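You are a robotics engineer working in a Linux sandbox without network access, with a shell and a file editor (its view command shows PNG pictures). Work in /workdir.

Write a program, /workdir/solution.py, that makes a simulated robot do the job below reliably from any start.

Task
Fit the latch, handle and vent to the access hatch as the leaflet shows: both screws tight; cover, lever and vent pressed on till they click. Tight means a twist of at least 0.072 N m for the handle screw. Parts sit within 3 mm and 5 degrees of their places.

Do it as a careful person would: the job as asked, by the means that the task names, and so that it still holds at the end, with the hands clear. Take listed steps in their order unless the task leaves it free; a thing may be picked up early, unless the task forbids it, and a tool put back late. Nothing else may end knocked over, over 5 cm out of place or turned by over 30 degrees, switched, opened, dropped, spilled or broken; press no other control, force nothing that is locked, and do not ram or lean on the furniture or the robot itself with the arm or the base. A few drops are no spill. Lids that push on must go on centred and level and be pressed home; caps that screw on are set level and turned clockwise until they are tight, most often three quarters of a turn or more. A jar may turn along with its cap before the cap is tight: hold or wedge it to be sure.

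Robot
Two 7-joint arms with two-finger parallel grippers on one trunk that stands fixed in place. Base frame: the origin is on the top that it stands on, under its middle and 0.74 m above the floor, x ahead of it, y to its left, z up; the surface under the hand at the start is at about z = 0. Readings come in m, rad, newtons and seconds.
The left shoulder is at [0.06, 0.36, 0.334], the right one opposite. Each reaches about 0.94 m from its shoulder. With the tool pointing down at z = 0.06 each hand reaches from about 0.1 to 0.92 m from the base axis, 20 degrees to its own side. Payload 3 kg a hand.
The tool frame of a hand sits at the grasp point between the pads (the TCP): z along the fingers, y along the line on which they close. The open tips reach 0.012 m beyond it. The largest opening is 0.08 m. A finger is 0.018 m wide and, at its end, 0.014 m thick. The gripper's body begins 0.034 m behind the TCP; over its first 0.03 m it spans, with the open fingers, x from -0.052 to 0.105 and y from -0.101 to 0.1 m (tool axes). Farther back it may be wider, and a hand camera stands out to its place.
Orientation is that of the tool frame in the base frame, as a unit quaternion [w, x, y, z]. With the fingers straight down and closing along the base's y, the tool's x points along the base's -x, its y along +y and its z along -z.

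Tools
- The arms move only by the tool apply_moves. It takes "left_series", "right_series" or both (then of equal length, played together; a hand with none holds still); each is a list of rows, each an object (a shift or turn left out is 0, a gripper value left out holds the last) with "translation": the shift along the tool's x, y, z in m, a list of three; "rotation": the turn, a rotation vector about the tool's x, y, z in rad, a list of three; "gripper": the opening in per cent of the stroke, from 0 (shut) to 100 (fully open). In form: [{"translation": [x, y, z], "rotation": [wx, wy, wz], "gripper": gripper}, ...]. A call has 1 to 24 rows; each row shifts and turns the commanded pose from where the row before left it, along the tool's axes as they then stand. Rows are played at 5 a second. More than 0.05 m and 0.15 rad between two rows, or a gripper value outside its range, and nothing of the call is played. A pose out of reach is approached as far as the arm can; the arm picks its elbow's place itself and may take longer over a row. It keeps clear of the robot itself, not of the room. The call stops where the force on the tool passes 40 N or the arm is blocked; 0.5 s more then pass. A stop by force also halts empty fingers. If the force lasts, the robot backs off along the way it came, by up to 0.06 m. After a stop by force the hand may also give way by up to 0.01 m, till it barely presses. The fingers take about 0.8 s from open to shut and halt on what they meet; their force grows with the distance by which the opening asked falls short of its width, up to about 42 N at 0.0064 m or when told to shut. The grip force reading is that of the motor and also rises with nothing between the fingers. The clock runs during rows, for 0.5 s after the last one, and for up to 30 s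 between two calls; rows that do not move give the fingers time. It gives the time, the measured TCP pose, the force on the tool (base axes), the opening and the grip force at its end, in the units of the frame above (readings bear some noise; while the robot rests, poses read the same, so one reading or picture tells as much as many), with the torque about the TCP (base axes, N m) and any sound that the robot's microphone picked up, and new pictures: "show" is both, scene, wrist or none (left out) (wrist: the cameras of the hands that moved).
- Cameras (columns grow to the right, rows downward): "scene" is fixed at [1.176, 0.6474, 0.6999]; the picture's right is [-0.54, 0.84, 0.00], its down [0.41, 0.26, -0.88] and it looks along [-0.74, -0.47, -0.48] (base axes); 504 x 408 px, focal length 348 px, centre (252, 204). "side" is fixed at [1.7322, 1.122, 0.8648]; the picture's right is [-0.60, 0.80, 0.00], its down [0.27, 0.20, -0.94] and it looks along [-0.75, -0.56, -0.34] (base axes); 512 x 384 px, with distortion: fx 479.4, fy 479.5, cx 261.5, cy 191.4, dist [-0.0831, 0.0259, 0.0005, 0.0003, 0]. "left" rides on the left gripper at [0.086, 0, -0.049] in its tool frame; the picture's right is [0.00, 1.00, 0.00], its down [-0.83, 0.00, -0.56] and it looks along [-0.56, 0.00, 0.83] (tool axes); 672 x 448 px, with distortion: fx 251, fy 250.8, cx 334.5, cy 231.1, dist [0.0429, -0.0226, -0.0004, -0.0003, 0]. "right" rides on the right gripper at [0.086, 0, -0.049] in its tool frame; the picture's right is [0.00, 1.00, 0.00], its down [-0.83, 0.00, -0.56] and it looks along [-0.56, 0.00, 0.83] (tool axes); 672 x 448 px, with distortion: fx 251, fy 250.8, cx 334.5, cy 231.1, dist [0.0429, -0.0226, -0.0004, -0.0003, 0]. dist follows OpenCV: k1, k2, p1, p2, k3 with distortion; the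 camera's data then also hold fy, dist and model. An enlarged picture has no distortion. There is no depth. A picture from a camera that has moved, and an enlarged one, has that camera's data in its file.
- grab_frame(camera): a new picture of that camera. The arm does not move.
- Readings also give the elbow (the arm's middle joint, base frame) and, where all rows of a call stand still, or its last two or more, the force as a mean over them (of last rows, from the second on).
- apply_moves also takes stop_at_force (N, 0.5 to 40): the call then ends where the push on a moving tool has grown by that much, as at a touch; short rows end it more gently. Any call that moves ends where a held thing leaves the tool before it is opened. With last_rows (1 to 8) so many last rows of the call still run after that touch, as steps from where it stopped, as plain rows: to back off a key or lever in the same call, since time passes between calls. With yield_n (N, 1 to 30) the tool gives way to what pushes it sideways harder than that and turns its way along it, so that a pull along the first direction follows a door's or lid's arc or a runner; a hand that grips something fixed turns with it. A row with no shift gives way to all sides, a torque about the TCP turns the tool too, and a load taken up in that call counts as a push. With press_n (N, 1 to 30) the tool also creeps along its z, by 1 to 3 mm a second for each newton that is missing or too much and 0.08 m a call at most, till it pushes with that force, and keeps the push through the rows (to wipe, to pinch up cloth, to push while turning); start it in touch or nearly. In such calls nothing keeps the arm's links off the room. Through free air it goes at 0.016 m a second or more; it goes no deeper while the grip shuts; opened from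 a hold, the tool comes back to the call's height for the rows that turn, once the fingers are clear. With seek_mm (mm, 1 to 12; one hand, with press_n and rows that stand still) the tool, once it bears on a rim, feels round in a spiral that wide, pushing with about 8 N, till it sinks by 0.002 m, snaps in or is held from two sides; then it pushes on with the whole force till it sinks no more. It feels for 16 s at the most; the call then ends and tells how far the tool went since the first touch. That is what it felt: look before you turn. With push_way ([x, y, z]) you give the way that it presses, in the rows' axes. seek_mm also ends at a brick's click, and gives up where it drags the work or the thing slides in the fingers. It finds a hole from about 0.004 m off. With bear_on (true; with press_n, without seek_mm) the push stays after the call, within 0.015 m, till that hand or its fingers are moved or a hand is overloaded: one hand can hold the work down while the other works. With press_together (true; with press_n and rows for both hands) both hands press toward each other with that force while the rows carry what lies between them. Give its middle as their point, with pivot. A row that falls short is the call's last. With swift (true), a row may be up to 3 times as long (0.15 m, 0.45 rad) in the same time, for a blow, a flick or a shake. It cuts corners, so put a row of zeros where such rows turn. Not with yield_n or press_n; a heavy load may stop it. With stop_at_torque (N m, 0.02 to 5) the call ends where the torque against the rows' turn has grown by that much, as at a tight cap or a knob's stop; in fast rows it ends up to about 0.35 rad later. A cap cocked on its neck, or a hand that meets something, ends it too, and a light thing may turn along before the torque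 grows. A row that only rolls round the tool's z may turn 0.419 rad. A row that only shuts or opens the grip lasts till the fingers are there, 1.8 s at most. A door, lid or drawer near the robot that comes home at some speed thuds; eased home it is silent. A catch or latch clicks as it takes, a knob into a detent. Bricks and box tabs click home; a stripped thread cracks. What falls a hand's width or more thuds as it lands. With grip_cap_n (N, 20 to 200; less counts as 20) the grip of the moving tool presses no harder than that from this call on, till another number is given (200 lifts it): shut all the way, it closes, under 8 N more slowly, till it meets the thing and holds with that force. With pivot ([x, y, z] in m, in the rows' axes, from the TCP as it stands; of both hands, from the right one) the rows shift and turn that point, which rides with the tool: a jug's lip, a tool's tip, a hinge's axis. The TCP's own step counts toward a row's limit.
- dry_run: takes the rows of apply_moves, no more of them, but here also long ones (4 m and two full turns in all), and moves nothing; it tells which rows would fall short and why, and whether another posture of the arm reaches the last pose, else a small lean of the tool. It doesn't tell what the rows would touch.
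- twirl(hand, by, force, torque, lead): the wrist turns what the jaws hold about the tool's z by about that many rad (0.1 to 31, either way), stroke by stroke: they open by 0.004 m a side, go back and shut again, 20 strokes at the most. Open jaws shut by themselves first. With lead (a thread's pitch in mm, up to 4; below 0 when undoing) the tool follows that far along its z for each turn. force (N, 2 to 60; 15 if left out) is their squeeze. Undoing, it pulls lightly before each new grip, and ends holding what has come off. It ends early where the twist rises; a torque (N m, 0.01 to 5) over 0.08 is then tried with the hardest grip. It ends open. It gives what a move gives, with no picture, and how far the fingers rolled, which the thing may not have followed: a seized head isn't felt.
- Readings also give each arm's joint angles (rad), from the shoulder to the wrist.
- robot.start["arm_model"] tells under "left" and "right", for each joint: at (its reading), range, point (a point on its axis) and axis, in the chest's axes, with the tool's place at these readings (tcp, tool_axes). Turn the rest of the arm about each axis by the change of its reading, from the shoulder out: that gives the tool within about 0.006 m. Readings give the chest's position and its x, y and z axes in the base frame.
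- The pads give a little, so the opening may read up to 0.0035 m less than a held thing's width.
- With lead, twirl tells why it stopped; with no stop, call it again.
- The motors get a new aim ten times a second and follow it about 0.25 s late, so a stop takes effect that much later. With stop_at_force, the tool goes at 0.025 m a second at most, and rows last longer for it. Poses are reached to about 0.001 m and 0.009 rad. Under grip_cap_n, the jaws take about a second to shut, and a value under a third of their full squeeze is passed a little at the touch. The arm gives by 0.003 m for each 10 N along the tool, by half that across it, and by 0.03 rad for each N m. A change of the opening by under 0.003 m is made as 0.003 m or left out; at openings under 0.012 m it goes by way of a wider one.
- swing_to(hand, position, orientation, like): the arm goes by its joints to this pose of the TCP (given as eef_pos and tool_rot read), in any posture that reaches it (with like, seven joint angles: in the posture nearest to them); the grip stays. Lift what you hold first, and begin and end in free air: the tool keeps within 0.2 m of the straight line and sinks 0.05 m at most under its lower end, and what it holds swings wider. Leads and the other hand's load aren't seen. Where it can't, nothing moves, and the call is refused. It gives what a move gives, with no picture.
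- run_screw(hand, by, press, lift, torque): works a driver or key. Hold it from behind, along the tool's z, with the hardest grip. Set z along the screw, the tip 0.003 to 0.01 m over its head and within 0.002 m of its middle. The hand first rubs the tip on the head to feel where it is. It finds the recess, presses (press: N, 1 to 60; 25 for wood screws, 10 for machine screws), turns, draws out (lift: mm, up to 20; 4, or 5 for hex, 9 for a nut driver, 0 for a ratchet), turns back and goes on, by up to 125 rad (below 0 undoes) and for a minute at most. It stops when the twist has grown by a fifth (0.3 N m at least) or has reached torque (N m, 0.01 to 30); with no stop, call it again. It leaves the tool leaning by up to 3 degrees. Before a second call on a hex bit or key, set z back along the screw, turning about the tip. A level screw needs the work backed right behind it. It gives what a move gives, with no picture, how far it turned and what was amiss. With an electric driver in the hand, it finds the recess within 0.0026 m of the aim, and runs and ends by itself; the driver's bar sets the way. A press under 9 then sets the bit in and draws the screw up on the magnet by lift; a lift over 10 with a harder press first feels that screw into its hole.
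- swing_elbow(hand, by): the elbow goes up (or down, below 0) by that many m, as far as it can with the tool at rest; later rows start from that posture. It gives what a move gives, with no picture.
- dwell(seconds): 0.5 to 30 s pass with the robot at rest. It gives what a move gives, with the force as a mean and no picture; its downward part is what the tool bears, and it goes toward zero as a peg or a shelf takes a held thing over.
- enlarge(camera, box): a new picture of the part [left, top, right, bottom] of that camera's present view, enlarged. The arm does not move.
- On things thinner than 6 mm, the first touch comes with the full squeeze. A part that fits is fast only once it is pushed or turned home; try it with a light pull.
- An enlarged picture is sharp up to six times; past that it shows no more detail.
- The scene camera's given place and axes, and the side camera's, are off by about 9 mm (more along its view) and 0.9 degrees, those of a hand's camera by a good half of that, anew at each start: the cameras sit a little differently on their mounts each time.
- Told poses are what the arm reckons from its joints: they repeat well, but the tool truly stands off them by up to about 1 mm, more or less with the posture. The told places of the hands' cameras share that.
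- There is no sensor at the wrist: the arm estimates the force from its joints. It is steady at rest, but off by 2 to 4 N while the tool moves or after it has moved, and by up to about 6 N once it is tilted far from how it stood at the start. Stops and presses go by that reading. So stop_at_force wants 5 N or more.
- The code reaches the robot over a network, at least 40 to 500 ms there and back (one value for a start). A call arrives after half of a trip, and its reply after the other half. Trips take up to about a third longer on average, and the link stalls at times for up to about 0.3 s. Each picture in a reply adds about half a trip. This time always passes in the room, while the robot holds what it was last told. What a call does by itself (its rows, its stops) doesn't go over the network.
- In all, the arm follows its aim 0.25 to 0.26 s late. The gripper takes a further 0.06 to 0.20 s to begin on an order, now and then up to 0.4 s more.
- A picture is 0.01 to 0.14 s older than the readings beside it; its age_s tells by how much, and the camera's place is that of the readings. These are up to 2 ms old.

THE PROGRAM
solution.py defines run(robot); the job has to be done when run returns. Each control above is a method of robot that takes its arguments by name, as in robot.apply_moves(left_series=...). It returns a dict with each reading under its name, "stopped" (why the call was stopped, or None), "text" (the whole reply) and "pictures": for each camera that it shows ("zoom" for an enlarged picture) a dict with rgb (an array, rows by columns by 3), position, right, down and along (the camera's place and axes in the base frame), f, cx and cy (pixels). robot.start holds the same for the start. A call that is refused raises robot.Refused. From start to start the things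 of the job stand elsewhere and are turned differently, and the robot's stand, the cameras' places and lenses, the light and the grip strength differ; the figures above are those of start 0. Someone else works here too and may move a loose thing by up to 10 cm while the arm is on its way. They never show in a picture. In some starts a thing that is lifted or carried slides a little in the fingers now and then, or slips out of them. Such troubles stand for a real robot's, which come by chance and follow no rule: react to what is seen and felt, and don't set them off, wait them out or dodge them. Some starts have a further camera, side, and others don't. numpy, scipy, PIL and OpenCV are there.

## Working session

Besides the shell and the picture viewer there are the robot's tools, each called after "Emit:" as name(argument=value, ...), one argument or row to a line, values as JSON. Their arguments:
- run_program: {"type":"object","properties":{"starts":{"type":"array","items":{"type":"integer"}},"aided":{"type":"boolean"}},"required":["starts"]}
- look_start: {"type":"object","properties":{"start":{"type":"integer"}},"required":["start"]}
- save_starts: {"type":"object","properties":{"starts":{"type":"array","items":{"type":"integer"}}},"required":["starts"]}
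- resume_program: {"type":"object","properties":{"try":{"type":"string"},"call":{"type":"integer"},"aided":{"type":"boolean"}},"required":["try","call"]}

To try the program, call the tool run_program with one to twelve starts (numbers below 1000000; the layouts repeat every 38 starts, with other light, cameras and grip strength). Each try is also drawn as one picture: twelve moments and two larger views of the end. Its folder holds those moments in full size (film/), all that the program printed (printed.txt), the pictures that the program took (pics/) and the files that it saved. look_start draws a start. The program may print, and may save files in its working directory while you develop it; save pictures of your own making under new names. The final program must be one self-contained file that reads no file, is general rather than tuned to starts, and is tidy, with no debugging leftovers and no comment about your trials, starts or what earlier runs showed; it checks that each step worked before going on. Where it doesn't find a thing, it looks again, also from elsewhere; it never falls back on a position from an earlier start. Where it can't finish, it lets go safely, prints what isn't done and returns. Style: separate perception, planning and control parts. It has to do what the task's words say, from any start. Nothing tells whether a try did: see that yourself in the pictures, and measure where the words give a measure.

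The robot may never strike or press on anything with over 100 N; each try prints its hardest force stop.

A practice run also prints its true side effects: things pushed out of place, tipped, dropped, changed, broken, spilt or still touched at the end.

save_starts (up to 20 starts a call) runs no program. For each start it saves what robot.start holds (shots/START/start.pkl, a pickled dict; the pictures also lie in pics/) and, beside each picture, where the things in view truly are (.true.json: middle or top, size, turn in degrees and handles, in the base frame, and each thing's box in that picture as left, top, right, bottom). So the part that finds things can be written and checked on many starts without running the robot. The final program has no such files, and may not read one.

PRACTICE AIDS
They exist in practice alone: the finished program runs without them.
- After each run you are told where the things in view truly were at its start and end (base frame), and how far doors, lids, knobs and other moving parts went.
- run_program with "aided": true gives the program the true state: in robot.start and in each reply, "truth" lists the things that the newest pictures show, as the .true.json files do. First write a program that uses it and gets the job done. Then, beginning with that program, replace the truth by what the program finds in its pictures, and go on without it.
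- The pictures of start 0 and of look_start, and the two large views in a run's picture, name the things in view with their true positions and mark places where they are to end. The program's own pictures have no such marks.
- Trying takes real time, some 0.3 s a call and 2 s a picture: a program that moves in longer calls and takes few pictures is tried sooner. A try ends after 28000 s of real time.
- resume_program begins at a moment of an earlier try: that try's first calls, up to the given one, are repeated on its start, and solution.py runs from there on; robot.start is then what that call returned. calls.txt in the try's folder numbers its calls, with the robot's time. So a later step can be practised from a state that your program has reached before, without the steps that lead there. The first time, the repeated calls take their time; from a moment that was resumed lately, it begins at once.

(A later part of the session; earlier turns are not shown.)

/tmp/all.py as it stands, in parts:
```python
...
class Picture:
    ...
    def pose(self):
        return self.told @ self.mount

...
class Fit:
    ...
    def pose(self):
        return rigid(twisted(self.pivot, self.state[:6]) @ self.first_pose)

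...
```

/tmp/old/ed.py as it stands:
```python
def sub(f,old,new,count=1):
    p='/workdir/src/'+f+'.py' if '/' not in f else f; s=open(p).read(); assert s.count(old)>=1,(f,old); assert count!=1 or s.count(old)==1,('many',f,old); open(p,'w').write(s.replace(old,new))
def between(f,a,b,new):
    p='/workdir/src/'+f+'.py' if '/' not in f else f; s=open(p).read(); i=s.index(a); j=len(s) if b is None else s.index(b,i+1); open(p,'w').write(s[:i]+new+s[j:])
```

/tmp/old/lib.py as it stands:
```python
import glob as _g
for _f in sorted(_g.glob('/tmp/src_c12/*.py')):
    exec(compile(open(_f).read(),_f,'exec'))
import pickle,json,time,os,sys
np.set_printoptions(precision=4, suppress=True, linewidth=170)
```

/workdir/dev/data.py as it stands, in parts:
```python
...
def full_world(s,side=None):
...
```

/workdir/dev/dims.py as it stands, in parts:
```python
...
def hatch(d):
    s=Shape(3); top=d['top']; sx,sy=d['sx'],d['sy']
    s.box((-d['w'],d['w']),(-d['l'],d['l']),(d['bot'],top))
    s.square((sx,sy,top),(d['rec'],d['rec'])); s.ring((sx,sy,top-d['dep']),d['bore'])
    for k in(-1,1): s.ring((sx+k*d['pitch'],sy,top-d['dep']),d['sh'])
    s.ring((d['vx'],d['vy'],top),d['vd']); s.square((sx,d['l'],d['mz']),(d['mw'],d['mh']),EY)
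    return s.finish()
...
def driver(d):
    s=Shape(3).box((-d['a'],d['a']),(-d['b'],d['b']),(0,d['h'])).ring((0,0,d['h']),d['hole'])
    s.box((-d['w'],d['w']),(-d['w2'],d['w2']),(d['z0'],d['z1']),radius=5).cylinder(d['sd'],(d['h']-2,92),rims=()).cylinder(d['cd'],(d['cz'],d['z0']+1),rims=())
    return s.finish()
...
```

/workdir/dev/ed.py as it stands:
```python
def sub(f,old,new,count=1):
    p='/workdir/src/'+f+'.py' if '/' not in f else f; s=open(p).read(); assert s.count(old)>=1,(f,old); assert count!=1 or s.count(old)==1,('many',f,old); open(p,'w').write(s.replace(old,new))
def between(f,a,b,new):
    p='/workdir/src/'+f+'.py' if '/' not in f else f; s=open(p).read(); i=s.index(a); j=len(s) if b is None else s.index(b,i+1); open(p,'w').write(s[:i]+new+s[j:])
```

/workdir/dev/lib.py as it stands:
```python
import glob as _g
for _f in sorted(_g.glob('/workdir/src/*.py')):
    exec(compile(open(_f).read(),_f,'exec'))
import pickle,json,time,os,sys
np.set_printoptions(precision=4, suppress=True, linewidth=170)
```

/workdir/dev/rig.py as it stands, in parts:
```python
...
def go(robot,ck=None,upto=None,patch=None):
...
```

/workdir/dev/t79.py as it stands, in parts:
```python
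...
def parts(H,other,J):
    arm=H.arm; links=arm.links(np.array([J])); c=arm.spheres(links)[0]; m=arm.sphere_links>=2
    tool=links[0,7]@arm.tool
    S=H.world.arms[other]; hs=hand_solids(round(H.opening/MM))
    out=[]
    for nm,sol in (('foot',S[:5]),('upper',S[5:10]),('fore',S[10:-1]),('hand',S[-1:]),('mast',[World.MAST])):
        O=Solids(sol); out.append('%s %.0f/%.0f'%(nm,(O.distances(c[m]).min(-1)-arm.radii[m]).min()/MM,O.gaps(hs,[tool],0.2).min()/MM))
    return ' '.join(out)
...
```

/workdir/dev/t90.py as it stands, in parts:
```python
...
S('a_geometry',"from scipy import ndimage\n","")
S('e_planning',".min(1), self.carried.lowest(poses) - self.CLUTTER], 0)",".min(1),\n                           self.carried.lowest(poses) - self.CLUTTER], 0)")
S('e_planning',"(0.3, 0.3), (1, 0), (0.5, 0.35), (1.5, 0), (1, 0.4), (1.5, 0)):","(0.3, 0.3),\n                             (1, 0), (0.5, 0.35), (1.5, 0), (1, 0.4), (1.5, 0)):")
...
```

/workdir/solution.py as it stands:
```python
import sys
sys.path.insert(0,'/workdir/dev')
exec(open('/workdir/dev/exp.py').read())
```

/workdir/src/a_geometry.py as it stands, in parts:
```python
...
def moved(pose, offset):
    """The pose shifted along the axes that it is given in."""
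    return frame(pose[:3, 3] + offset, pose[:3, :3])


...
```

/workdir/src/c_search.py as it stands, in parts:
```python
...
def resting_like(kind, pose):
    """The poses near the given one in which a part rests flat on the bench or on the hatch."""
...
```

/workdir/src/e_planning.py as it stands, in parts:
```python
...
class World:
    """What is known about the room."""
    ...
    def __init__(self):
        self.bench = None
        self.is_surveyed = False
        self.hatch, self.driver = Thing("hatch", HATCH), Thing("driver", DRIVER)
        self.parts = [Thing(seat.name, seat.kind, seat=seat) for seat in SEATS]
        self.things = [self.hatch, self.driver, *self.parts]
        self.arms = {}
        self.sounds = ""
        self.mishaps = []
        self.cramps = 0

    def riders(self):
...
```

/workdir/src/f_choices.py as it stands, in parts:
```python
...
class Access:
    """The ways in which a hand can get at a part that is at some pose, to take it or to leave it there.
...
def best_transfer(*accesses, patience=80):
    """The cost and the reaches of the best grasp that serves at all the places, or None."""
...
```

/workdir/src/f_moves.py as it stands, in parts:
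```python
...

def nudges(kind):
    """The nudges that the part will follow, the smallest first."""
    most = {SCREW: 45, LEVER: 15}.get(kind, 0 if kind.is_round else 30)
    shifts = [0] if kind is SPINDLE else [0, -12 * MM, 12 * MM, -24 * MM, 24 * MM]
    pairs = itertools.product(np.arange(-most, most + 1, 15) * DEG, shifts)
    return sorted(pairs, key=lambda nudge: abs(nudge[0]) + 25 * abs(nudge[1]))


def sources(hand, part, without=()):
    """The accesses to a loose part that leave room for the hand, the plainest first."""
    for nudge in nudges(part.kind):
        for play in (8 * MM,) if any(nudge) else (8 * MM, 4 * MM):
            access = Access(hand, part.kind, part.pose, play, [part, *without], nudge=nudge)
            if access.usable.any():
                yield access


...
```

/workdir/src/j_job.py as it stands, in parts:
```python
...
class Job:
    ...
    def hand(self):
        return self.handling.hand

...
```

```bash
cd /workdir/dev; cat > t97.py <<'EOF'
from data import *
lay,idx=int(sys.argv[1]),int(sys.argv[2]); side=sys.argv[3] if sys.argv[3]!='-' else None
w,L,T=full_world(lay,side); w.is_surveyed=True
for p in w.parts[4:6]: p.pose=resting_like(SCREW,p.pose)[0]
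for p in w.parts[:idx]: p.pose=w.hatch.pose@p.seat.home; p.fitted=True
w.driver.pose=None
part=w.parts[idx]; part.pose=moved(part.pose,(float(sys.argv[4])*MM,float(sys.argv[5])*MM,0))
for sh in (0,-6,6,-12,12,-18,18,-24,24):
    row=''
    for a in np.arange(-60,61,7.5):
        s=Access(L,part.kind,part.pose,8*MM,[part],nudge=(a*DEG,sh*MM))
        row+='.' if not s.usable.any() else '#' if best_transfer(s) else 'u'
    print('%3d'%sh,row,flush=True)
EOF
export OMP_NUM_THREADS=1; (timeout 400 python3 t97.py 25 5 - 1.4 -0.7 > o1 2>&1 &); timeout 300 python3 t97.py 25 5 right 1.4 -0.7 > o2 2>&1; sleep 5; paste o1 o2
```

```text
  0 ####u............	  0 uuuu.............
 -6 ####.............	 -6 uuuu.............
  6 ####.............	  6 uuuu.............
-12 ####.............	-12 uuuu.............
 12 ####.............	 12 uuuu.............
-18 ###..............	-18 uuu..............
 18 ####u............	 18 uuuuu............
-24 ###..............	-24 uuu..............
	 24 uuuuu............
```

```bash
cd /workdir/dev; python3 - <<'EOF'
from ed import *
sub('f_moves','''def nudges(kind):
    """The nudges that the part will follow, the smallest first."""
    most = {SCREW: 45, LEVER: 15}.get(kind, 0 if kind.is_round else 30)
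''','''def nudges(kind, is_last_resort):
    """The nudges that the part will follow, the smallest first."""
    most = {SCREW: 60 if is_last_resort else 45, LEVER: 15}.get(kind, 0 if kind.is_round else 30)
''')
sub('f_moves',"for nudge in nudges(part.kind):","for nudge in nudges(part.kind, hand.world.cramps > 3):")
sub('e_planning',"        self.mishaps = []\n        self.cramps = 0\n","        # Within the present step: the tool poses of grasps that failed, and how often there was no room to go on.\n        self.mishaps, self.cramps = [], 0\n")
EOF
cat > exp.py <<'EOF'
from rig import *
def run(robot):
    real=lib.nudges; todo=[60,-60]
    def nudges(kind,last):
        part=[p for p in JOB[0].world.parts if p.kind is SCREW and not p.fitted][0]
        if kind is SCREW and part.taken_from is None: return [(todo[part.name[0]=='s']*DEG,0)]+real(kind,last)
        return real(kind,last)
    lib.nudges=nudges
    go(robot,ck='/workdir/runs/039_start300/my/ck_5.pkl',patch=JOB.append,upto=7)
JOB=[]
EOF
grep " ck 5" ../runs/039_start300/log.txt
```

```text
 ck 5 call 167
```

Emit:
resume_program(
  try="039_start300",
  call=167,
)

```text
start 300: the program ran to its end; ended at 514 s after 149 calls; force stops 0; side effects: none; picture: runs/047_start300/film.png
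truly, at the start (base frame, m): access hatch middle [0.544, 0.105, 0.029], turned 180.0 degrees; tubular latch middle [0.566, 0.264, 0.009], turned 106.0 degrees; square spindle middle [0.261, 0.212, 0.04], turned 180.0 degrees; spring cassette middle [0.772, 0.139, 0.005], turned 17.0 degrees; inner rose plate middle [0.763, 0.068, 0.005], turned -81.0 degrees; handle screw middle [0.492, 0.272, 0.003], turned 2.0 degrees; handle screw middle [0.45, 0.286, 0.003], turned -158.0 degrees; rose cover middle [0.67, 0.298, 0.008], turned 175.0 degrees; lever handle middle [0.199, 0.27, 0.01], turned -161.0 degrees; round vent middle [0.764, 0.303, 0.011], turned -34.0 degrees; access hatch leaflet middle [0.528, -0.114, 0.203], turned 180.0 degrees; electric cross screwdriver middle [0.293, 0.091, 0.159], turned 180.0 degrees; way bar (green end pushed in: it drives in; red: o middle [0.293, 0.096, 0.108], slid to 0.005 (shut -0.005, open 0.005); heating manifold leaflet middle [0.522, -0.331, 0.203], turned 0.0 degrees; electric cross screwdriver shaft middle [0.293, 0.09, 0.055], turned to -0.0 degrees (shut 0.0, open 360.0)
truly, at the end (base frame, m): access hatch middle [0.544, 0.105, 0.029], turned 180.0 degrees; tubular latch middle [0.482, 0.174, 0.031], turned 180.0 degrees; square spindle middle [0.481, 0.148, 0.054], turned 180.0 degrees; spring cassette middle [0.482, 0.148, 0.045], turned 20.0 degrees; inner rose plate middle [0.483, 0.148, 0.057], turned 0.0 degrees; handle screw middle [0.463, 0.148, 0.057], turned 15.0 degrees; handle screw middle [0.502, 0.148, 0.057], turned 166.0 degrees; rose cover middle [0.67, 0.298, 0.008], turned 175.0 degrees; lever handle middle [0.199, 0.27, 0.01], turned -161.0 degrees; round vent middle [0.764, 0.303,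 0.011], turned -34.0 degrees; way bar (green end pushed in: it drives in; red: o middle [0.293, 0.096, 0.108], slid to 0.005 (shut -0.005, open 0.005); electric cross screwdriver middle [0.293, 0.091, 0.159], turned 180.0 degrees; electric cross screwdriver shaft middle [0.293, 0.09, 0.055], turned to -0.0 degrees (shut 0.0, open 360.0); access hatch leaflet middle [0.528, -0.114, 0.203], turned 180.0 degrees; heating manifold leaflet middle [0.522, -0.331, 0.203], turned 0.0 degrees; flow knob middle [0.93, 0.16, 0.013], turned 180.0 degrees
truly, parts that move: way bar (green end pushed in: it drives in; red: o slides from -5 (shut) to 5 (open) mm: 5 at the start, 5 to 5 on the way, 5 at the end; electric cross screwdriver shaft turns from 0 (shut) to 360 (open) degrees: -0 at the start, -0 to -0 on the way, -0 at the end
T fit the second screw: the fingers missed the second screw.
END real 286 calls 316 t 513.4
```

```bash
cd /workdir; grep -E "TAKE|LETGO|gap|Trouble|STEP|END" runs/047_start300/log.txt | cut -c1-150; cd runs/047_start300/my; ls | head -30 | tr '\n' ' '; cd ../pics; ls *zoom.png | tail -50 | tr '\n' ' '
```

```text
STEP 5 fit the first screw real 0
  #172 t280 TAKE first screw lean 1 open 17  tcp [8.3 0.0 2.8]
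  #179 t300 gap 7.7
  #183 t306 LETGO first screw lean 1 F [-2.5 -1.3 1.0] at [45.3 58.3 60.2][-64.3 -63.0 -73.6]
  #190 t314 TAKE first screw lean 46 open 17  tcp [8.7 -0.0 5.6]
  #199 t328 gap 7.7
  #212 t344 LETGO first screw lean 37 F [-1.6 -1.5 2.8] at [-82.3 37.8 71.4][0.9 2.2 -0.1]
STEP 6 fit the second screw real 111
  #224 t361 TAKE second screw lean 38 open 41 nudged tcp [9.1 -0.0 4.5]
Trouble while trying to fit the second screw: the fingers missed the second screw.
  #246 t400 TAKE second screw lean 16 open 41 nudged tcp [8.8 0.0 5.3]
  #253 t419 gap 2.8
  #260 t431 LETGO second screw lean 16 F [-0.6 -1.8 -0.7] at [-35.6 -33.8 65.0][-93.0 -52.9 -89.8]
  #271 t445 TAKE second screw lean 0 open 35  tcp [9.9 -0.0 -7.9]
  #278 t459 gap 24.8
  #282 t466 LETGO second screw lean 5 F [-0.7 -0.3 0.6] at [45.7 58.8 60.4][-58.6 -64.7 -71.6]
  #289 t475 TAKE second screw lean 46 open 17  tcp [8.7 0.0 5.6]
  #297 t488 gap 7.7
  #309 t504 LETGO second screw lean 38 F [1.5 -0.8 3.1] at [-43.6 38.4 71.4][0.2 -0.0 -60.0]
END real 286 calls 316 t 513.4
050_confirm_screw.jpg 051_glance_screw.jpg 052_measure_load_screw.jpg 053_measure_load_screw.jpg 054_measure_load_screw.jpg 055_measure_load_screw.jpg 056_confirm_screw.jpg 057_glance_screw.jpg 058_measure_load_screw.jpg 059_measure_load_screw.jpg 060_measure_load_screw.jpg 061_measure_load_screw.jpg 062_refit_hatch_plate.jpg 063_measure_load_screw.jpg 064_measure_load_screw.jpg 065_refit_hatch_plate.jpg 066_measure_load_screw.jpg 067_measure_load_screw.jpg 068_refit_hatch_plate.jpg 069_inspect_screw.jpg 070_inspect_screw.jpg 071_inspect_hole.jpg 072_confirm_screw.jpg 073_glance_screw.jpg 074_locate_hatch_hatch.jpg 075_confirm_screw.jpg 076_confirm_screw.jpg 077_confirm_screw.jpg 078_glance_screw.jpg 079_measure_load_screw.jpg 197_zoom.png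 199_zoom.png 203_zoom.png 205_zoom.png 211_zoom.png 213_zoom.png 220_zoom.png 223_zoom.png 227_zoom.png 232_zoom.png 237_zoom.png 238_zoom.png 240_zoom.png 241_zoom.png 245_zoom.png 252_zoom.png 254_zoom.png 257_zoom.png 259_zoom.png 263_zoom.png 271_zoom.png 273_zoom.png 276_zoom.png 278_zoom.png 280_zoom.png 283_zoom.png 285_zoom.png 291_zoom.png 294_zoom.png 304_zoom.png 306_zoom.png 308_zoom.png 310_zoom.png 312_zoom.png 318_zoom.png 320_zoom.png 327_zoom.png 329_zoom.png 332_zoom.png 338_zoom.png 341_zoom.png 342_zoom.png 344_zoom.png 345_zoom.png 349_zoom.png 356_zoom.png 358_zoom.png 
```

```bash
cd /workdir; printf 'from rig import *\ndef run(robot): go(robot)\n' > dev/exp.py; awk 'length > 120 {print FILENAME": "FNR": "length}' src/*.py; cat src/*.py > solution.py; cp solution.py /tmp/solution_v2.py; python3 -c "import solution; print(solution.World().cramps)"
```

```text
0
```

Emit:
run_program(
  starts=[412,413,414,415,416,417,418,419,420,421,422,423],
)

```text
start 412: the program ran to its end; ended at 1175 s after 708 calls; force stops 0; side effects: none; picture: runs/048_start412/film.png
truly, at the start (base frame, m): access hatch middle [0.528, 0.11, 0.029], turned -180.0 degrees; tubular latch middle [0.51, 0.281, 0.009], turned -161.0 degrees; square spindle middle [0.261, 0.212, 0.04], turned 180.0 degrees; spring cassette middle [0.796, 0.213, 0.005], turned 176.0 degrees; inner rose plate middle [0.738, 0.09, 0.005], turned -111.0 degrees; handle screw middle [0.231, 0.316, 0.003], turned -147.0 degrees; handle screw middle [0.39, 0.341, 0.003], turned 81.0 degrees; rose cover middle [0.625, 0.272, 0.008], turned -162.0 degrees; lever handle middle [0.375, 0.271, 0.016], turned -18.0 degrees; round vent middle [0.722, 0.26, 0.011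], turned 16.0 degrees; access hatch leaflet middle [0.527, -0.115, 0.203], turned 179.0 degrees; electric cross screwdriver middle [0.293, 0.091, 0.159], turned 180.0 degrees; way bar (green end pushed in: it drives in; red: o middle [0.293, 0.096, 0.108], slid to 0.005 (shut -0.005, open 0.005); electric cross screwdriver shaft middle [0.293, 0.09, 0.055], turned to -0.0 degrees (shut 0.0, open 360.0); heating manifold leaflet middle [0.522, -0.331, 0.203], turned 0.0 degrees
truly, at the end (base frame, m): access hatch middle [0.528, 0.111, 0.029], turned 180.0 degrees; tubular latch middle [0.467, 0.18, 0.031], turned -179.0 degrees; square spindle middle [0.467, 0.153, 0.054], turned 179.0 degrees; spring cassette middle [0.467, 0.154, 0.045], turned 155.0 degrees; inner rose plate middle [0.466, 0.153, 0.056], turned 179.0 degrees; rose cover middle [0.466, 0.153, 0.062], turned 180.0 degrees; lever handle middle [0.466, 0.102, 0.091], turned 179.0 degrees; round vent middle [0.59, 0.093, 0.053], turned 0.0 degrees; access hatch leaflet middle [0.527, -0.115, 0.203], turned 179.0 degrees; electric cross screwdriver middle [0.292, 0.09, 0.159], turned 180.0 degrees; trim sleeve middle [0.93, 0.07, 0.021], turned -180.0 degrees; flow knob middle [0.93, 0.16, 0.013], turned 180.0 degrees; knob insert middle [0.93, 0.24, 0.008], turned -180.0 degrees; heating manifold leaflet middle [0.522, -0.331, 0.203], turned 0.0 degrees; diverter cartridge middle [1.005, 0.051, 0.034], turned -180.0 degrees; retaining nut middle [1.005, 0.125, 0.007], turned -180.0 degrees
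truly, parts that move: way bar (green end pushed in: it drives in; red: o slides from -5 (shut) to 5 (open) mm: 5 at the start, 5 to 5 on the way, 5 at the end; electric cross screwdriver shaft turns from 0 (shut) to 360 (open) degrees: -0 at the start, -4599.8 to -0 on the way, -4599.8 at the end
Trouble while trying to fit the rose cover: the fingers missed the rose cover.
Trouble while trying to fit the lever: the lever does not go into its seat.
Done.

start 413: the program ran to its end; ended at 781 s after 479 calls; force stops 0; side effects: none; picture: runs/048_start413/film.png
truly, at the start (base frame, m): access hatch middle [0.545, 0.113, 0.029], turned 179.0 degrees; tubular latch middle [0.536, 0.274, 0.009], turned -92.0 degrees; square spindle middle [0.261, 0.212, 0.04], turned 180.0 degrees; spring cassette middle [0.546, 0.336, 0.005], turned -23.0 degrees; inner rose plate middle [0.765, 0.09, 0.005], turned 28.0 degrees; handle screw middle [0.622, 0.247, 0.003], turned -81.0 degrees; handle screw middle [0.433, 0.273, 0.003], turned -161.0 degrees; rose cover middle [0.798, 0.243, 0.008], turned -85.0 degrees; lever handle middle [0.219, 0.186, 0.01], turned 132.0 degrees; round vent middle [0.699, 0.278, 0.011], turned 62.0 degrees; access hatch leaflet middle [0.528, -0.114, 0.203], turned 180.0 degrees; electric cross screwdriver middle [0.293, 0.091, 0.159], turned 180.0 degrees; heating manifold leaflet middle [0.522, -0.331, 0.203], turned 0.0 degrees
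truly, at the end (base frame, m): access hatch middle [0.545, 0.113, 0.029], turned 179.0 degrees; tubular latch middle [0.486, 0.183, 0.031], turned 179.0 degrees; square spindle middle [0.485, 0.157, 0.054], turned 176.0 degrees; spring cassette middle [0.485, 0.157, 0.045], turned -34.0 degrees; inner rose plate middle [0.484, 0.156, 0.056], turned -1.0 degrees; rose cover middle [0.484, 0.157, 0.062], turned -92.0 degrees; lever handle middle [0.483, 0.106, 0.091], turned 178.0 degrees; round vent middle [0.607, 0.093, 0.053], turned 45.0 degrees; access hatch leaflet middle [0.528, -0.114, 0.203], turned 180.0 degrees; electric cross screwdriver middle [0.29, 0.09, 0.159], turned -180.0 degrees; trim sleeve middle [0.93, 0.07, 0.021], turned 180.0 degrees; flow knob middle [0.93, 0.16, 0.013], turned 180.0 degrees; knob insert middle [0.93, 0.24, 0.008], turned 180.0 degrees; diverter cartridge middle [1.005, 0.051, 0.034], turned 180.0 degrees; retaining nut middle [1.005, 0.125, 0.007], turned 180.0 degrees; heating manifold leaflet middle [0.522, -0.331, 0.203], turned 0.0 degrees
truly, parts that move: way bar (green end pushed in: it drives in; red: o slides from -5 (shut) to 5 (open) mm: 5 at the start, 5 to 5 on the way, 5 at the end; electric cross screwdriver shaft turns from 0 (shut) to 360 (open) degrees: -0 at the start, -4618.9 to -0 on the way, -4618.9 at the end
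Done.

start 414: the program ran to its end; ended at 959 s after 553 calls; force stops 0; side effects: none; picture: runs/048_start414/film.png
truly, at the start (base frame, m): access hatch middle [0.544, 0.105, 0.029], turned 180.0 degrees; tubular latch middle [0.566, 0.264, 0.009], turned 106.0 degrees; square spindle middle [0.261, 0.212, 0.04], turned 180.0 degrees; spring cassette middle [0.772, 0.139, 0.005], turned 17.0 degrees; inner rose plate middle [0.763, 0.068, 0.005], turned -81.0 degrees; handle screw middle [0.492, 0.272, 0.003], turned 2.0 degrees; handle screw middle [0.45, 0.286, 0.003], turned -158.0 degrees; rose cover middle [0.67, 0.298, 0.008], turned 175.0 degrees; lever handle middle [0.199, 0.27, 0.01], turned -161.0 degrees; round vent middle [0.764, 0.303, 0.011], turned -34.0 degrees; access hatch leaflet middle [0.528, -0.114, 0.203], turned 180.0 degrees; electric cross screwdriver middle [0.293, 0.091, 0.159], turned 180.0 degrees; way bar (green end pushed in: it drives in; red: o middle [0.293, 0.096, 0.108], slid to 0.005 (shut -0.005, open 0.005); electric cross screwdriver shaft middle [0.293, 0.09, 0.055], turned to -0.0 degrees (shut 0.0, open 360.0); heating manifold leaflet middle [0.522, -0.331, 0.203], turned 0.0 degrees
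truly, at the end (base frame, m): access hatch middle [0.544, 0.106, 0.029], turned 179.0 degrees; tubular latch middle [0.484, 0.176, 0.031], turned 179.0 degrees; square spindle middle [0.484, 0.15, 0.054], turned 178.0 degrees; spring cassette middle [0.484, 0.15, 0.045], turned 5.0 degrees; inner rose plate middle [0.483, 0.15, 0.056], turned -1.0 degrees; rose cover middle [0.483, 0.15, 0.062], turned 179.0 degrees; lever handle middle [0.482, 0.099, 0.091], turned 179.0 degrees; round vent middle [0.606, 0.088, 0.053], turned -51.0 degrees; access hatch leaflet middle [0.528, -0.114, 0.203], turned 180.0 degrees; electric cross screwdriver middle [0.295, 0.091, 0.159], turned 180.0 degrees; trim sleeve middle [0.93, 0.07, 0.021], turned -180.0 degrees; flow knob middle [0.93, 0.16, 0.013], turned 180.0 degrees; knob insert middle [0.93, 0.24, 0.008], turned -180.0 degrees; diverter cartridge middle [1.005, 0.051, 0.034], turned -180.0 degrees; retaining nut middle [1.005, 0.125, 0.007], turned -180.0 degrees; heating manifold leaflet middle [0.522, -0.331, 0.203], turned 0.0 degrees
truly, parts that move: way bar (green end pushed in: it drives in; red: o slides from -5 (shut) to 5 (open) mm: 5 at the start, 5 to 5 on the way, 5 at the end; electric cross screwdriver shaft turns from 0 (shut) to 360 (open) degrees: -0 at the start, -4639.2 to -0 on the way, -4639.2 at the end
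Done.

start 415: the program ran to its end; ended at 870 s after 477 calls; force stops 0; side effects: none; picture: runs/048_start415/film.png
truly, at the start (base frame, m): access hatch middle [0.517, 0.102, 0.029], turned -178.0 degrees; tubular latch middle [0.722, 0.203, 0.009], turned -24.0 degrees; square spindle middle [0.261, 0.212, 0.04], turned 180.0 degrees; spring cassette middle [0.795, 0.299, 0.005], turned -94.0 degrees; inner rose plate middle [0.836, 0.204, 0.005], turned 55.0 degrees; handle screw middle [0.598, 0.256, 0.003], turned 102.0 degrees; handle screw middle [0.393, 0.235, 0.003], turned 120.0 degrees; rose cover middle [0.669, 0.316, 0.008], turned 2.0 degrees; lever handle middle [0.296, 0.303, 0.01], turned 4.0 degrees; round vent middle [0.707, 0.043, 0.011], turned -60.0 degrees; access hatch leaflet middle [0.528, -0.114, 0.203], turned 180.0 degrees; heating manifold leaflet middle [0.522, -0.331, 0.203], turned 0.0 degrees; electric cross screwdriver middle [0.293, 0.091, 0.159], turned 180.0 degrees; trim sleeve middle [0.93, 0.07, 0.021], turned -180.0 degrees
truly, at the end (base frame, m): access hatch middle [0.517, 0.102, 0.029], turned -178.0 degrees; tubular latch middle [0.454, 0.169, 0.031], turned -178.0 degrees; square spindle middle [0.455, 0.144, 0.054], turned -178.0 degrees; spring cassette middle [0.454, 0.144, 0.045], turned -137.0 degrees; inner rose plate middle [0.454, 0.142, 0.056], turned 2.0 degrees; rose cover middle [0.454, 0.143, 0.062], turned 2.0 degrees; lever handle middle [0.455, 0.092, 0.091], turned -178.0 degrees; round vent middle [0.579, 0.086, 0.053], turned -73.0 degrees; access hatch leaflet middle [0.528, -0.114, 0.203], turned 180.0 degrees; electric cross screwdriver middle [0.292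, 0.091, 0.159], turned -180.0 degrees; trim sleeve middle [0.93, 0.07, 0.021], turned -180.0 degrees; flow knob middle [0.93, 0.16, 0.013], turned 180.0 degrees; knob insert middle [0.93, 0.24, 0.008], turned -180.0 degrees; heating manifold leaflet middle [0.522, -0.331, 0.203], turned 0.0 degrees; diverter cartridge middle [1.005, 0.051, 0.034], turned -180.0 degrees; retaining nut middle [1.005, 0.125, 0.007], turned -180.0 degrees
truly, parts that move: way bar (green end pushed in: it drives in; red: o slides from -5 (shut) to 5 (open) mm: 5 at the start, 5 to 5 on the way, 5 at the end; electric cross screwdriver shaft turns from 0 (shut) to 360 (open) degrees: -0 at the start, -4583.6 to -0 on the way, -4583.6 at the end
Done.

start 416: the program ran to its end; ended at 736 s after 440 calls; force stops 0; side effects: none; picture: runs/048_start416/film.png
truly, at the start (base frame, m): access hatch middle [0.593, 0.116, 0.029], turned 178.0 degrees; tubular latch middle [0.602, 0.332, 0.009], turned -90.0 degrees; square spindle middle [0.311, 0.212, 0.04], turned 180.0 degrees; spring cassette middle [0.753, 0.202, 0.005], turned -177.0 degrees; inner rose plate middle [0.796, 0.124, 0.005], turned -82.0 degrees; handle screw middle [0.404, 0.146, 0.003], turned 161.0 degrees; handle screw middle [0.686, 0.278, 0.003], turned 105.0 degrees; rose cover middle [0.759, 0.297, 0.008], turned -128.0 degrees; lever handle middle [0.384, 0.293, 0.034], turned -90.0 degrees; round vent middle [0.858, 0.279, 0.011], turned -28.0 degrees; access hatch leaflet middle [0.578, -0.114, 0.203], turned 180.0 degrees; electric cross screwdriver middle [0.343, 0.091, 0.159], turned 180.0 degrees; way bar (green end pushed in: it drives in; red: o middle [0.343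, 0.096, 0.108], slid to 0.005 (shut -0.005, open 0.005); electric cross screwdriver shaft middle [0.343, 0.09, 0.055], turned to -0.0 degrees (shut 0.0, open 360.0); heating manifold leaflet middle [0.572, -0.331, 0.203], turned 0.0 degrees
truly, at the end (base frame, m): access hatch middle [0.617, 0.116, 0.029], turned 178.0 degrees; tubular latch middle [0.558, 0.187, 0.031], turned 178.0 degrees; square spindle middle [0.557, 0.161, 0.054], turned -89.0 degrees; spring cassette middle [0.557, 0.161, 0.045], turned 180.0 degrees; inner rose plate middle [0.557, 0.161, 0.056], turned -2.0 degrees; rose cover middle [0.557, 0.16, 0.062], turned 178.0 degrees; lever handle middle [0.556, 0.109, 0.091], turned 180.0 degrees; round vent middle [0.679, 0.097, 0.053], turned -73.0 degrees; access hatch leaflet middle [0.578, -0.114, 0.203], turned 180.0 degrees; trim sleeve middle [0.98, 0.07, 0.021], turned 180.0 degrees; flow knob middle [0.98, 0.16, 0.013], turned 180.0 degrees; electric cross screwdriver middle [0.341, 0.091, 0.159], turned -179.0 degrees; knob insert middle [0.98, 0.24, 0.008], turned 180.0 degrees; diverter cartridge middle [1.055, 0.051, 0.034], turned 180.0 degrees; retaining nut middle [1.055, 0.125, 0.007], turned 180.0 degrees; heating manifold leaflet middle [0.572, -0.331, 0.203], turned 0.0 degrees
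truly, parts that move: way bar (green end pushed in: it drives in; red: o slides from -5 (shut) to 5 (open) mm: 5 at the start, 5 to 5 on the way, 5 at the end; electric cross screwdriver shaft turns from 0 (shut) to 360 (open) degrees: -0 at the start, -4577.2 to -0 on the way, -4577.2 at the end
Done.

start 417: the program ran to its end; ended at 1240 s after 672 calls; force stops 0; side effects: none; picture: runs/048_start417/film.png
truly, at the start (base frame, m): access hatch middle [0.528, 0.16, 0.029], turned 180.0 degrees; tubular latch middle [0.562, 0.325, 0.009], turned -90.0 degrees; square spindle middle [0.261, 0.262, 0.04], turned 180.0 degrees; spring cassette middle [0.715, 0.057, 0.005], turned 56.0 degrees; inner rose plate middle [0.753, 0.203, 0.005], turned 47.0 degrees; handle screw middle [0.631, 0.353, 0.003], turned 40.0 degrees; handle screw middle [0.447, 0.312, 0.003], turned 153.0 degrees; rose cover middle [0.693, 0.335, 0.008], turned -169.0 degrees; lever handle middle [0.349, 0.289, 0.016], turned -83.0 degrees; round vent middle [0.784, 0.318, 0.011], turned -30.0 degrees; access hatch leaflet middle [0.528, -0.064, 0.203], turned 180.0 degrees; electric cross screwdriver middle [0.293, 0.141, 0.159], turned 180.0 degrees; way bar (green end pushed in: it drives in; red: o middle [0.293, 0.146, 0.108], slid to 0.005 (shut -0.005, open 0.005); electric cross screwdriver shaft middle [0.293, 0.14, 0.055], turned to -0.0 degrees (shut 0.0, open 360.0); heating manifold leaflet middle [0.522, -0.281, 0.203], turned 0.0 degrees
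truly, at the end (base frame, m): access hatch middle [0.63, 0.146, 0.029], turned 180.0 degrees; tubular latch middle [0.568, 0.217, 0.031], turned 179.0 degrees; square spindle middle [0.568, 0.19, 0.054], turned -2.0 degrees; spring cassette middle [0.568, 0.19, 0.045], turned 61.0 degrees; inner rose plate middle [0.569, 0.189, 0.056], turned 0.0 degrees; rose cover middle [0.568, 0.189, 0.062], turned 180.0 degrees; lever handle middle [0.567, 0.138, 0.091], turned 178.0 degrees; round vent middle [0.692, 0.128, 0.053], turned -45.0 degrees; access hatch leaflet middle [0.528, -0.064, 0.203], turned 180.0 degrees; trim sleeve middle [0.93, 0.12, 0.021], turned 180.0 degrees; flow knob middle [0.93, 0.21, 0.013], turned 180.0 degrees; knob insert middle [0.93, 0.29, 0.008], turned 180.0 degrees; diverter cartridge middle [1.005, 0.101, 0.034], turned 180.0 degrees; retaining nut middle [1.005, 0.175, 0.007], turned 180.0 degrees; electric cross screwdriver middle [0.292, 0.139, 0.159], turned 180.0 degrees; inlet cap middle [1.065, 0.335, 0.01], turned 180.0 degrees
truly, parts that move: way bar (green end pushed in: it drives in; red: o slides from -5 (shut) to 5 (open) mm: 5 at the start, 5 to 5 on the way, 5 at the end; electric cross screwdriver shaft turns from 0 (shut) to 360 (open) degrees: -0 at the start, -4667.8 to -0 on the way, -4667.8 at the end
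Trouble while trying to fit the cassette: the fingers missed the cassette.
Trouble while trying to fit the rose plate: the plate slipped out of the fingers.
Trouble while trying to fit the first screw: the lever slipped out of the fingers.
Trouble while trying to fit the first screw: the fingers met something on their way to the first screw.
Trouble while trying to fit the lever: the rose cover is not where it was.
Trouble while trying to fit the lever: the rose cover is not where it was.
Done.

start 418: the program ran to its end; ended at 1046 s after 597 calls; force stops 1, the hardest at 40 N; side effects: none; picture: runs/048_start418/film.png
truly, at the start (base frame, m): access hatch middle [0.5, 0.116, 0.029], turned 179.0 degrees; tubular latch middle [0.525, 0.276, 0.009], turned -91.0 degrees; square spindle middle [0.261, 0.212, 0.04], turned 180.0 degrees; spring cassette middle [0.673, 0.126, 0.005], turned -147.0 degrees; inner rose plate middle [0.833, 0.197, 0.005], turned -123.0 degrees; handle screw middle [0.34, 0.153, 0.003], turned 10.0 degrees; handle screw middle [0.622, 0.31, 0.003], turned 65.0 degrees; rose cover middle [0.697, 0.284, 0.008], turned -165.0 degrees; lever handle middle [0.368, 0.294, 0.021], turned -6.0 degrees; round vent middle [0.781, 0.3, 0.011], turned -175.0 degrees; access hatch leaflet middle [0.528, -0.114, 0.203], turned 180.0 degrees; heating manifold leaflet middle [0.522, -0.331, 0.203], turned 0.0 degrees; trim sleeve middle [0.93, 0.07, 0.021], turned 180.0 degrees; electric cross screwdriver middle [0.293, 0.091, 0.159], turned 180.0 degrees; flow knob middle [0.93, 0.16, 0.013], turned 180.0 degrees; diverter cartridge middle [1.005, 0.051, 0.034], turned 180.0 degrees
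truly, at the end (base frame, m): access hatch middle [0.584, 0.114, 0.029], turned 180.0 degrees; tubular latch middle [0.523, 0.184, 0.031], turned 180.0 degrees; square spindle middle [0.523, 0.157, 0.054], turned 88.0 degrees; spring cassette middle [0.523, 0.157, 0.045], turned -117.0 degrees; inner rose plate middle [0.522, 0.157, 0.056], turned -180.0 degrees; rose cover middle [0.522, 0.157, 0.062], turned 180.0 degrees; lever handle middle [0.52, 0.106, 0.091], turned 177.0 degrees; round vent middle [0.646, 0.097, 0.053], turned 171.0 degrees; access hatch leaflet middle [0.528, -0.114, 0.203], turned 180.0 degrees; trim sleeve middle [0.93, 0.07, 0.021], turned 180.0 degrees; flow knob middle [0.93, 0.16, 0.013], turned 180.0 degrees; knob insert middle [0.93, 0.24, 0.008], turned 180.0 degrees; electric cross screwdriver middle [0.291, 0.089, 0.159], turned -180.0 degrees; diverter cartridge middle [1.005, 0.051, 0.034], turned 180.0 degrees; retaining nut middle [1.005, 0.125, 0.007], turned 180.0 degrees; heating manifold leaflet middle [0.522, -0.331, 0.203], turned 0.0 degrees
truly, parts that move: way bar (green end pushed in: it drives in; red: o slides from -5 (shut) to 5 (open) mm: 5 at the start, 5 to 5 on the way, 5 at the end; electric cross screwdriver shaft turns from 0 (shut) to 360 (open) degrees: -0 at the start, -4591.9 to -0 on the way, -4591.9 at the end
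Trouble while trying to fit the rose plate: the fingers missed the rose plate.
Trouble while trying to fit the second screw: the hand can't get at the second screw.
Done.

start 419: the program ran to its end; ended at 1110 s after 588 calls; force stops 0; side effects: none; picture: runs/048_start419/film.png
truly, at the start (base frame, m): access hatch middle [0.509, 0.083, 0.029], turned 173.0 degrees; tubular latch middle [0.735, 0.059, 0.009], turned 43.0 degrees; square spindle middle [0.261, 0.212, 0.04], turned 180.0 degrees; spring cassette middle [0.514, 0.27, 0.005], turned -87.0 degrees; inner rose plate middle [0.725, 0.212, 0.005], turned 127.0 degrees; handle screw middle [0.446, 0.263, 0.003], turned -37.0 degrees; handle screw middle [0.486, 0.334, 0.003], turned 179.0 degrees; rose cover middle [0.683, 0.307, 0.008], turned -154.0 degrees; lever handle middle [0.309, 0.312, 0.021], turned 158.0 degrees; round vent middle [0.79, 0.322, 0.011], turned -47.0 degrees; access hatch leaflet middle [0.528, -0.114, 0.203], turned 180.0 degrees; electric cross screwdriver middle [0.293, 0.091, 0.159], turned 180.0 degrees; heating manifold leaflet middle [0.522, -0.331, 0.203], turned 0.0 degrees
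truly, at the end (base frame, m): access hatch middle [0.509, 0.083, 0.029], turned 173.0 degrees; tubular latch middle [0.457, 0.16, 0.031], turned 173.0 degrees; square spindle middle [0.453, 0.134, 0.054], turned 172.0 degrees; spring cassette middle [0.453, 0.134, 0.045], turned -127.0 degrees; inner rose plate middle [0.452, 0.133, 0.056], turned 173.0 degrees; rose cover middle [0.453, 0.133, 0.062], turned 173.0 degrees; lever handle middle [0.446, 0.082, 0.091], turned 173.0 degrees; round vent middle [0.568, 0.058, 0.053], turned -24.0 degrees; access hatch leaflet middle [0.528, -0.114, 0.203], turned 180.0 degrees; electric cross screwdriver middle [0.296, 0.09, 0.159], turned 180.0 degrees; trim sleeve middle [0.93, 0.07, 0.021], turned 180.0 degrees; flow knob middle [0.93, 0.16, 0.013], turned 180.0 degrees; heating manifold leaflet middle [0.522, -0.331, 0.203], turned 0.0 degrees; knob insert middle [0.93, 0.24, 0.008], turned 180.0 degrees
truly, parts that move: way bar (green end pushed in: it drives in; red: o slides from -5 (shut) to 5 (open) mm: 5 at the start, 5 to 5 on the way, 5 at the end; electric cross screwdriver shaft turns from 0 (shut) to 360 (open) degrees: -0 at the start, -4575.7 to -0 on the way, -4575.7 at the end
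Trouble while trying to fit the rose cover: the cover slipped out of the fingers.
Done.

start 420: the program ran to its end; ended at 1064 s after 622 calls; force stops 0; side effects: none; picture: runs/048_start420/film.png
truly, at the start (base frame, m): access hatch middle [0.513, 0.138, 0.029], turned 7.0 degrees; tubular latch middle [0.562, 0.313, 0.009], turned 3.0 degrees; square spindle middle [0.261, 0.262, 0.04], turned 180.0 degrees; spring cassette middle [0.501, 0.302, 0.005], turned -83.0 degrees; inner rose plate middle [0.717, 0.165, 0.005], turned -79.0 degrees; handle screw middle [0.489, 0.346, 0.003], turned 150.0 degrees; handle screw middle [0.47, 0.379, 0.003], turned 112.0 degrees; rose cover middle [0.668, 0.331, 0.008], turned -156.0 degrees; lever handle middle [0.243, 0.213, 0.01], turned 165.0 degrees; round vent middle [0.774, 0.292, 0.011], turned 23.0 degrees; access hatch leaflet middle [0.528, -0.064, 0.203], turned 180.0 degrees; electric cross screwdriver middle [0.293, 0.141, 0.159], turned 180.0 degrees; way bar (green end pushed in: it drives in; red: o middle [0.293, 0.146, 0.108], slid to 0.005 (shut -0.005, open 0.005); electric cross screwdriver shaft middle [0.293, 0.14, 0.055], turned to -0.0 degrees (shut 0.0, open 360.0); heating manifold leaflet middle [0.522, -0.281, 0.203], turned 0.0 degrees
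truly, at the end (base frame, m): access hatch middle [0.506, 0.198, 0.029], turned 79.0 degrees; tubular latch middle [0.587, 0.247, 0.031], turned 79.0 degrees; square spindle middle [0.56, 0.251, 0.054], turned 167.0 degrees; spring cassette middle [0.56, 0.252, 0.045], turned -11.0 degrees; inner rose plate middle [0.558, 0.251, 0.056], turned -101.0 degrees; rose cover middle [0.559, 0.251, 0.062], turned 169.0 degrees; lever handle middle [0.509, 0.26, 0.091], turned 80.0 degrees; round vent middle [0.477, 0.14, 0.053], turned -3.0 degrees; electric cross screwdriver middle [0.295, 0.139, 0.159], turned -180.0 degrees; access hatch leaflet middle [0.528, -0.064, 0.203], turned 180.0 degrees; heating manifold leaflet middle [0.522, -0.281, 0.203], turned 0.0 degrees
truly, parts that move: way bar (green end pushed in: it drives in; red: o slides from -5 (shut) to 5 (open) mm: 5 at the start, 5 to 5 on the way, 5 at the end; electric cross screwdriver shaft turns from 0 (shut) to 360 (open) degrees: -0 at the start, -4576.6 to -0 on the way, -4576.6 at the end
Trouble while trying to fit the first screw: the screw slipped out of the fingers.
Trouble while trying to fit the second screw: the screw slipped out of the fingers.
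Done.

start 421: the program ran to its end; ended at 4204 s after 2123 calls; force stops 0; side effects: none; picture: runs/048_start421/film.png
truly, at the start (base frame, m): access hatch middle [0.467, 0.084, 0.029], turned 9.0 degrees; tubular latch middle [0.556, 0.259, 0.009], turned -98.0 degrees; square spindle middle [0.211, 0.212, 0.04], turned 180.0 degrees; spring cassette middle [0.437, 0.301, 0.005], turned -27.0 degrees; inner rose plate middle [0.679, 0.074, 0.005], turned -158.0 degrees; handle screw middle [0.37, 0.275, 0.003], turned -154.0 degrees; rose cover middle [0.732, 0.298, 0.008], turned -153.0 degrees; lever handle middle [0.255, 0.245, 0.022], turned -91.0 degrees; round vent middle [0.713, 0.189, 0.011], turned 6.0 degrees; access hatch leaflet middle [0.479, -0.12, 0.203], turned -179.0 degrees; electric cross screwdriver middle [0.243, 0.091, 0.159], turned 180.0 degrees; heating manifold leaflet middle [0.472, -0.331, 0.203], turned 0.0 degrees; trim sleeve middle [0.88, 0.07, 0.021], turned 180.0 degrees
truly, at the end (base frame, m): access hatch middle [0.536, 0.183, 0.029], turned 21.0 degrees; tubular latch middle [0.62, 0.141, 0.031], turned 21.0 degrees; square spindle middle [0.611, 0.166, 0.054], turned -159.0 degrees; spring cassette middle [0.611, 0.165, 0.045], turned -39.0 degrees; inner rose plate middle [0.609, 0.166, 0.056], turned -159.0 degrees; rose cover middle [0.61, 0.166, 0.062], turned -158.0 degrees; lever handle middle [0.586, 0.229, 0.072], turned 20.0 degrees; round vent middle [0.713, 0.189, 0.011], turned 6.0 degrees; access hatch leaflet middle [0.479, -0.12, 0.203], turned -179.0 degrees; electric cross screwdriver middle [0.24, 0.092, 0.159], turned -180.0 degrees; flow knob middle [0.88, 0.16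, 0.013], turned 180.0 degrees; trim sleeve middle [0.88, 0.07, 0.021], turned 180.0 degrees; knob insert middle [0.88, 0.24, 0.008], turned 180.0 degrees; heating manifold leaflet middle [0.472, -0.331, 0.203], turned 0.0 degrees; retaining nut middle [0.955, 0.125, 0.007], turned 180.0 degrees; diverter cartridge middle [0.955, 0.051, 0.034], turned 180.0 degrees
truly, parts that move: way bar (green end pushed in: it drives in; red: o slides from -5 (shut) to 5 (open) mm: 5 at the start, 5 to 5 on the way, 5 at the end; electric cross screwdriver shaft turns from 0 (shut) to 360 (open) degrees: -0 at the start, -4566.3 to -0 on the way, -4566.3 at the end
Trouble while trying to fit the cassette: the fingers met something on their way to the cassette.
Trouble while trying to fit the lever: the lever was not found.
Trouble while trying to fit the lever: the lever was not found.
Trouble while trying to fit the lever: the lever was not found.
Trouble while trying to fit the lever: the lever was not found.
Trouble while trying to fit the lever: the lever was not found.
Trouble while trying to fit the lever: the lever was not found.
Trouble while trying to fit the lever: the lever was not found.
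Trouble while trying to fit the lever: the lever was not found.
Trouble while trying to fit the lever: the lever was not found.
Trouble while trying to fit the lever: the lever was not found.
Trouble while trying to fit the lever: the lever was not found.
Trouble while trying to fit the lever: the lever was not found.
Trouble while trying to fit the lever: the lever was not found.
Trouble while trying to fit the lever: the lever was not found.
Not done: fit the lever, fit the vent.

start 422: the program ran to its end; ended at 1355 s after 791 calls; force stops 1, the hardest at 43 N; side effects: none; picture: runs/048_start422/film.png
truly, at the start (base frame, m): access hatch middle [0.577, 0.132, 0.029], turned -177.0 degrees; tubular latch middle [0.482, 0.304, 0.009], turned -57.0 degrees; square spindle middle [0.311, 0.212, 0.04], turned 180.0 degrees; spring cassette middle [0.75, 0.153, 0.005], turned 142.0 degrees; inner rose plate middle [0.844, 0.068, 0.005], turned -52.0 degrees; handle screw middle [0.57, 0.266, 0.003], turned -58.0 degrees; rose cover middle [0.663, 0.293, 0.008], turned -4.0 degrees; lever handle middle [0.256, 0.278, 0.01], turned 125.0 degrees; round vent middle [0.763, 0.233, 0.011], turned 173.0 degrees; access hatch leaflet middle [0.578, -0.114, 0.203], turned 180.0 degrees; electric cross screwdriver middle [0.343, 0.091, 0.159], turned 180.0 degrees; way bar (green end pushed in: it drives in; red: o middle [0.343, 0.096, 0.108], slid to 0.005 (shut -0.005, open 0.005); heating manifold leaflet middle [0.572, -0.331, 0.203], turned 0.0 degrees
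truly, at the end (base frame, m): access hatch middle [0.577, 0.132, 0.029], turned -177.0 degrees; tubular latch middle [0.512, 0.199, 0.031], turned -177.0 degrees; square spindle middle [0.514, 0.172, 0.054], turned -86.0 degrees; spring cassette middle [0.514, 0.172, 0.045], turned 126.0 degrees; inner rose plate middle [0.514, 0.171, 0.056], turned 3.0 degrees; rose cover middle [0.513, 0.171, 0.062], turned 3.0 degrees; lever handle middle [0.516, 0.12, 0.091], turned -177.0 degrees; round vent middle [0.64, 0.118, 0.053], turned 163.0 degrees; access hatch leaflet middle [0.578, -0.114, 0.203], turned 180.0 degrees; electric cross screwdriver middle [0.341, 0.087, 0.159], turned -163.0 degrees; trim sleeve middle [0.98, 0.07, 0.021], turned 180.0 degrees; flow knob middle [0.98, 0.16, 0.013], turned 180.0 degrees; knob insert middle [0.98, 0.24, 0.008], turned 180.0 degrees; retaining nut middle [1.055, 0.125, 0.007], turned 180.0 degrees; diverter cartridge middle [1.055, 0.051, 0.034], turned 180.0 degrees
truly, parts that move: way bar (green end pushed in: it drives in; red: o slides from -5 (shut) to 5 (open) mm: 5 at the start, 5 to 5 on the way, 5 at the end; electric cross screwdriver shaft turns from 0 (shut) to 360 (open) degrees: -0 at the start, -4617.8 to -0 on the way, -4617.8 at the end
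Trouble while trying to fit the cassette: the cassette is 0.1 mm beside its seat, 6.2 mm out of it and 15 degrees askew.
Trouble while trying to fit the second screw: the hand can't get at the second screw.
Trouble while trying to fit the second screw: the hand can't get at the second screw.
Trouble while trying to fit the second screw: the hand can't get at the second screw.
Trouble while trying to fit the second screw: the hand can't get at the second screw.
Trouble while trying to fit the second screw: the fingers met something on their way to the second screw.
Trouble while trying to fit the rose cover: the cover slipped out of the fingers.
Done.

start 423: the program ran to its end; ended at 1070 s after 537 calls; force stops 0; side effects: none; picture: runs/048_start423/film.png
truly, at the start (base frame, m): access hatch middle [0.559, 0.108, 0.029], turned -178.0 degrees; tubular latch middle [0.619, 0.274, 0.009], turned 59.0 degrees; square spindle middle [0.311, 0.212, 0.04], turned 180.0 degrees; spring cassette middle [0.759, 0.111, 0.005], turned 63.0 degrees; inner rose plate middle [0.515, 0.29, 0.005], turned 136.0 degrees; handle screw middle [0.362, 0.166, 0.003], turned 113.0 degrees; handle screw middle [0.301, 0.339, 0.003], turned 66.0 degrees; rose cover middle [0.821, 0.209, 0.008], turned 37.0 degrees; lever handle middle [0.405, 0.284, 0.023], turned -90.0 degrees; round vent middle [0.796, 0.033, 0.011], turned 83.0 degrees; access hatch leaflet middle [0.578, -0.114, 0.203], turned 180.0 degrees; electric cross screwdriver middle [0.343, 0.091, 0.159], turned 180.0 degrees; way bar (green end pushed in: it drives in; red: o middle [0.343, 0.096, 0.108], slid to 0.005 (shut -0.005, open 0.005); electric cross screwdriver shaft middle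 [0.343, 0.09, 0.055], turned to -0.0 degrees (shut 0.0, open 360.0); heating manifold leaflet middle [0.572, -0.331, 0.203], turned 0.0 degrees
truly, at the end (base frame, m): access hatch middle [0.615, 0.159, 0.029], turned -177.0 degrees; tubular latch middle [0.548, 0.226, 0.031], turned -177.0 degrees; square spindle middle [0.55, 0.199, 0.054], turned -86.0 degrees; spring cassette middle [0.55, 0.199, 0.045], turned 94.0 degrees; inner rose plate middle [0.551, 0.198, 0.056], turned 3.0 degrees; rose cover middle [0.551, 0.198, 0.062], turned 3.0 degrees; lever handle middle [0.555, 0.147, 0.091], turned -176.0 degrees; round vent middle [0.678, 0.145, 0.053], turned 40.0 degrees; access hatch leaflet middle [0.578, -0.114, 0.203], turned 180.0 degrees; flow knob middle [0.98, 0.16, 0.013], turned 180.0 degrees; trim sleeve middle [0.98, 0.07, 0.021], turned -180.0 degrees; electric cross screwdriver middle [0.343, 0.091, 0.159], turned 180.0 degrees; knob insert middle [0.98, 0.24, 0.008], turned -180.0 degrees; retaining nut middle [1.055, 0.125, 0.007], turned -180.0 degrees; diverter cartridge middle [1.055, 0.051, 0.034], turned -180.0 degrees
truly, parts that move: way bar (green end pushed in: it drives in; red: o slides from -5 (shut) to 5 (open) mm: 5 at the start, 5 to 5 on the way, 5 at the end; electric cross screwdriver shaft turns from 0 (shut) to 360 (open) degrees: -0 at the start, -4669.3 to -0 on the way, -4669.3 at the end
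Done.
```

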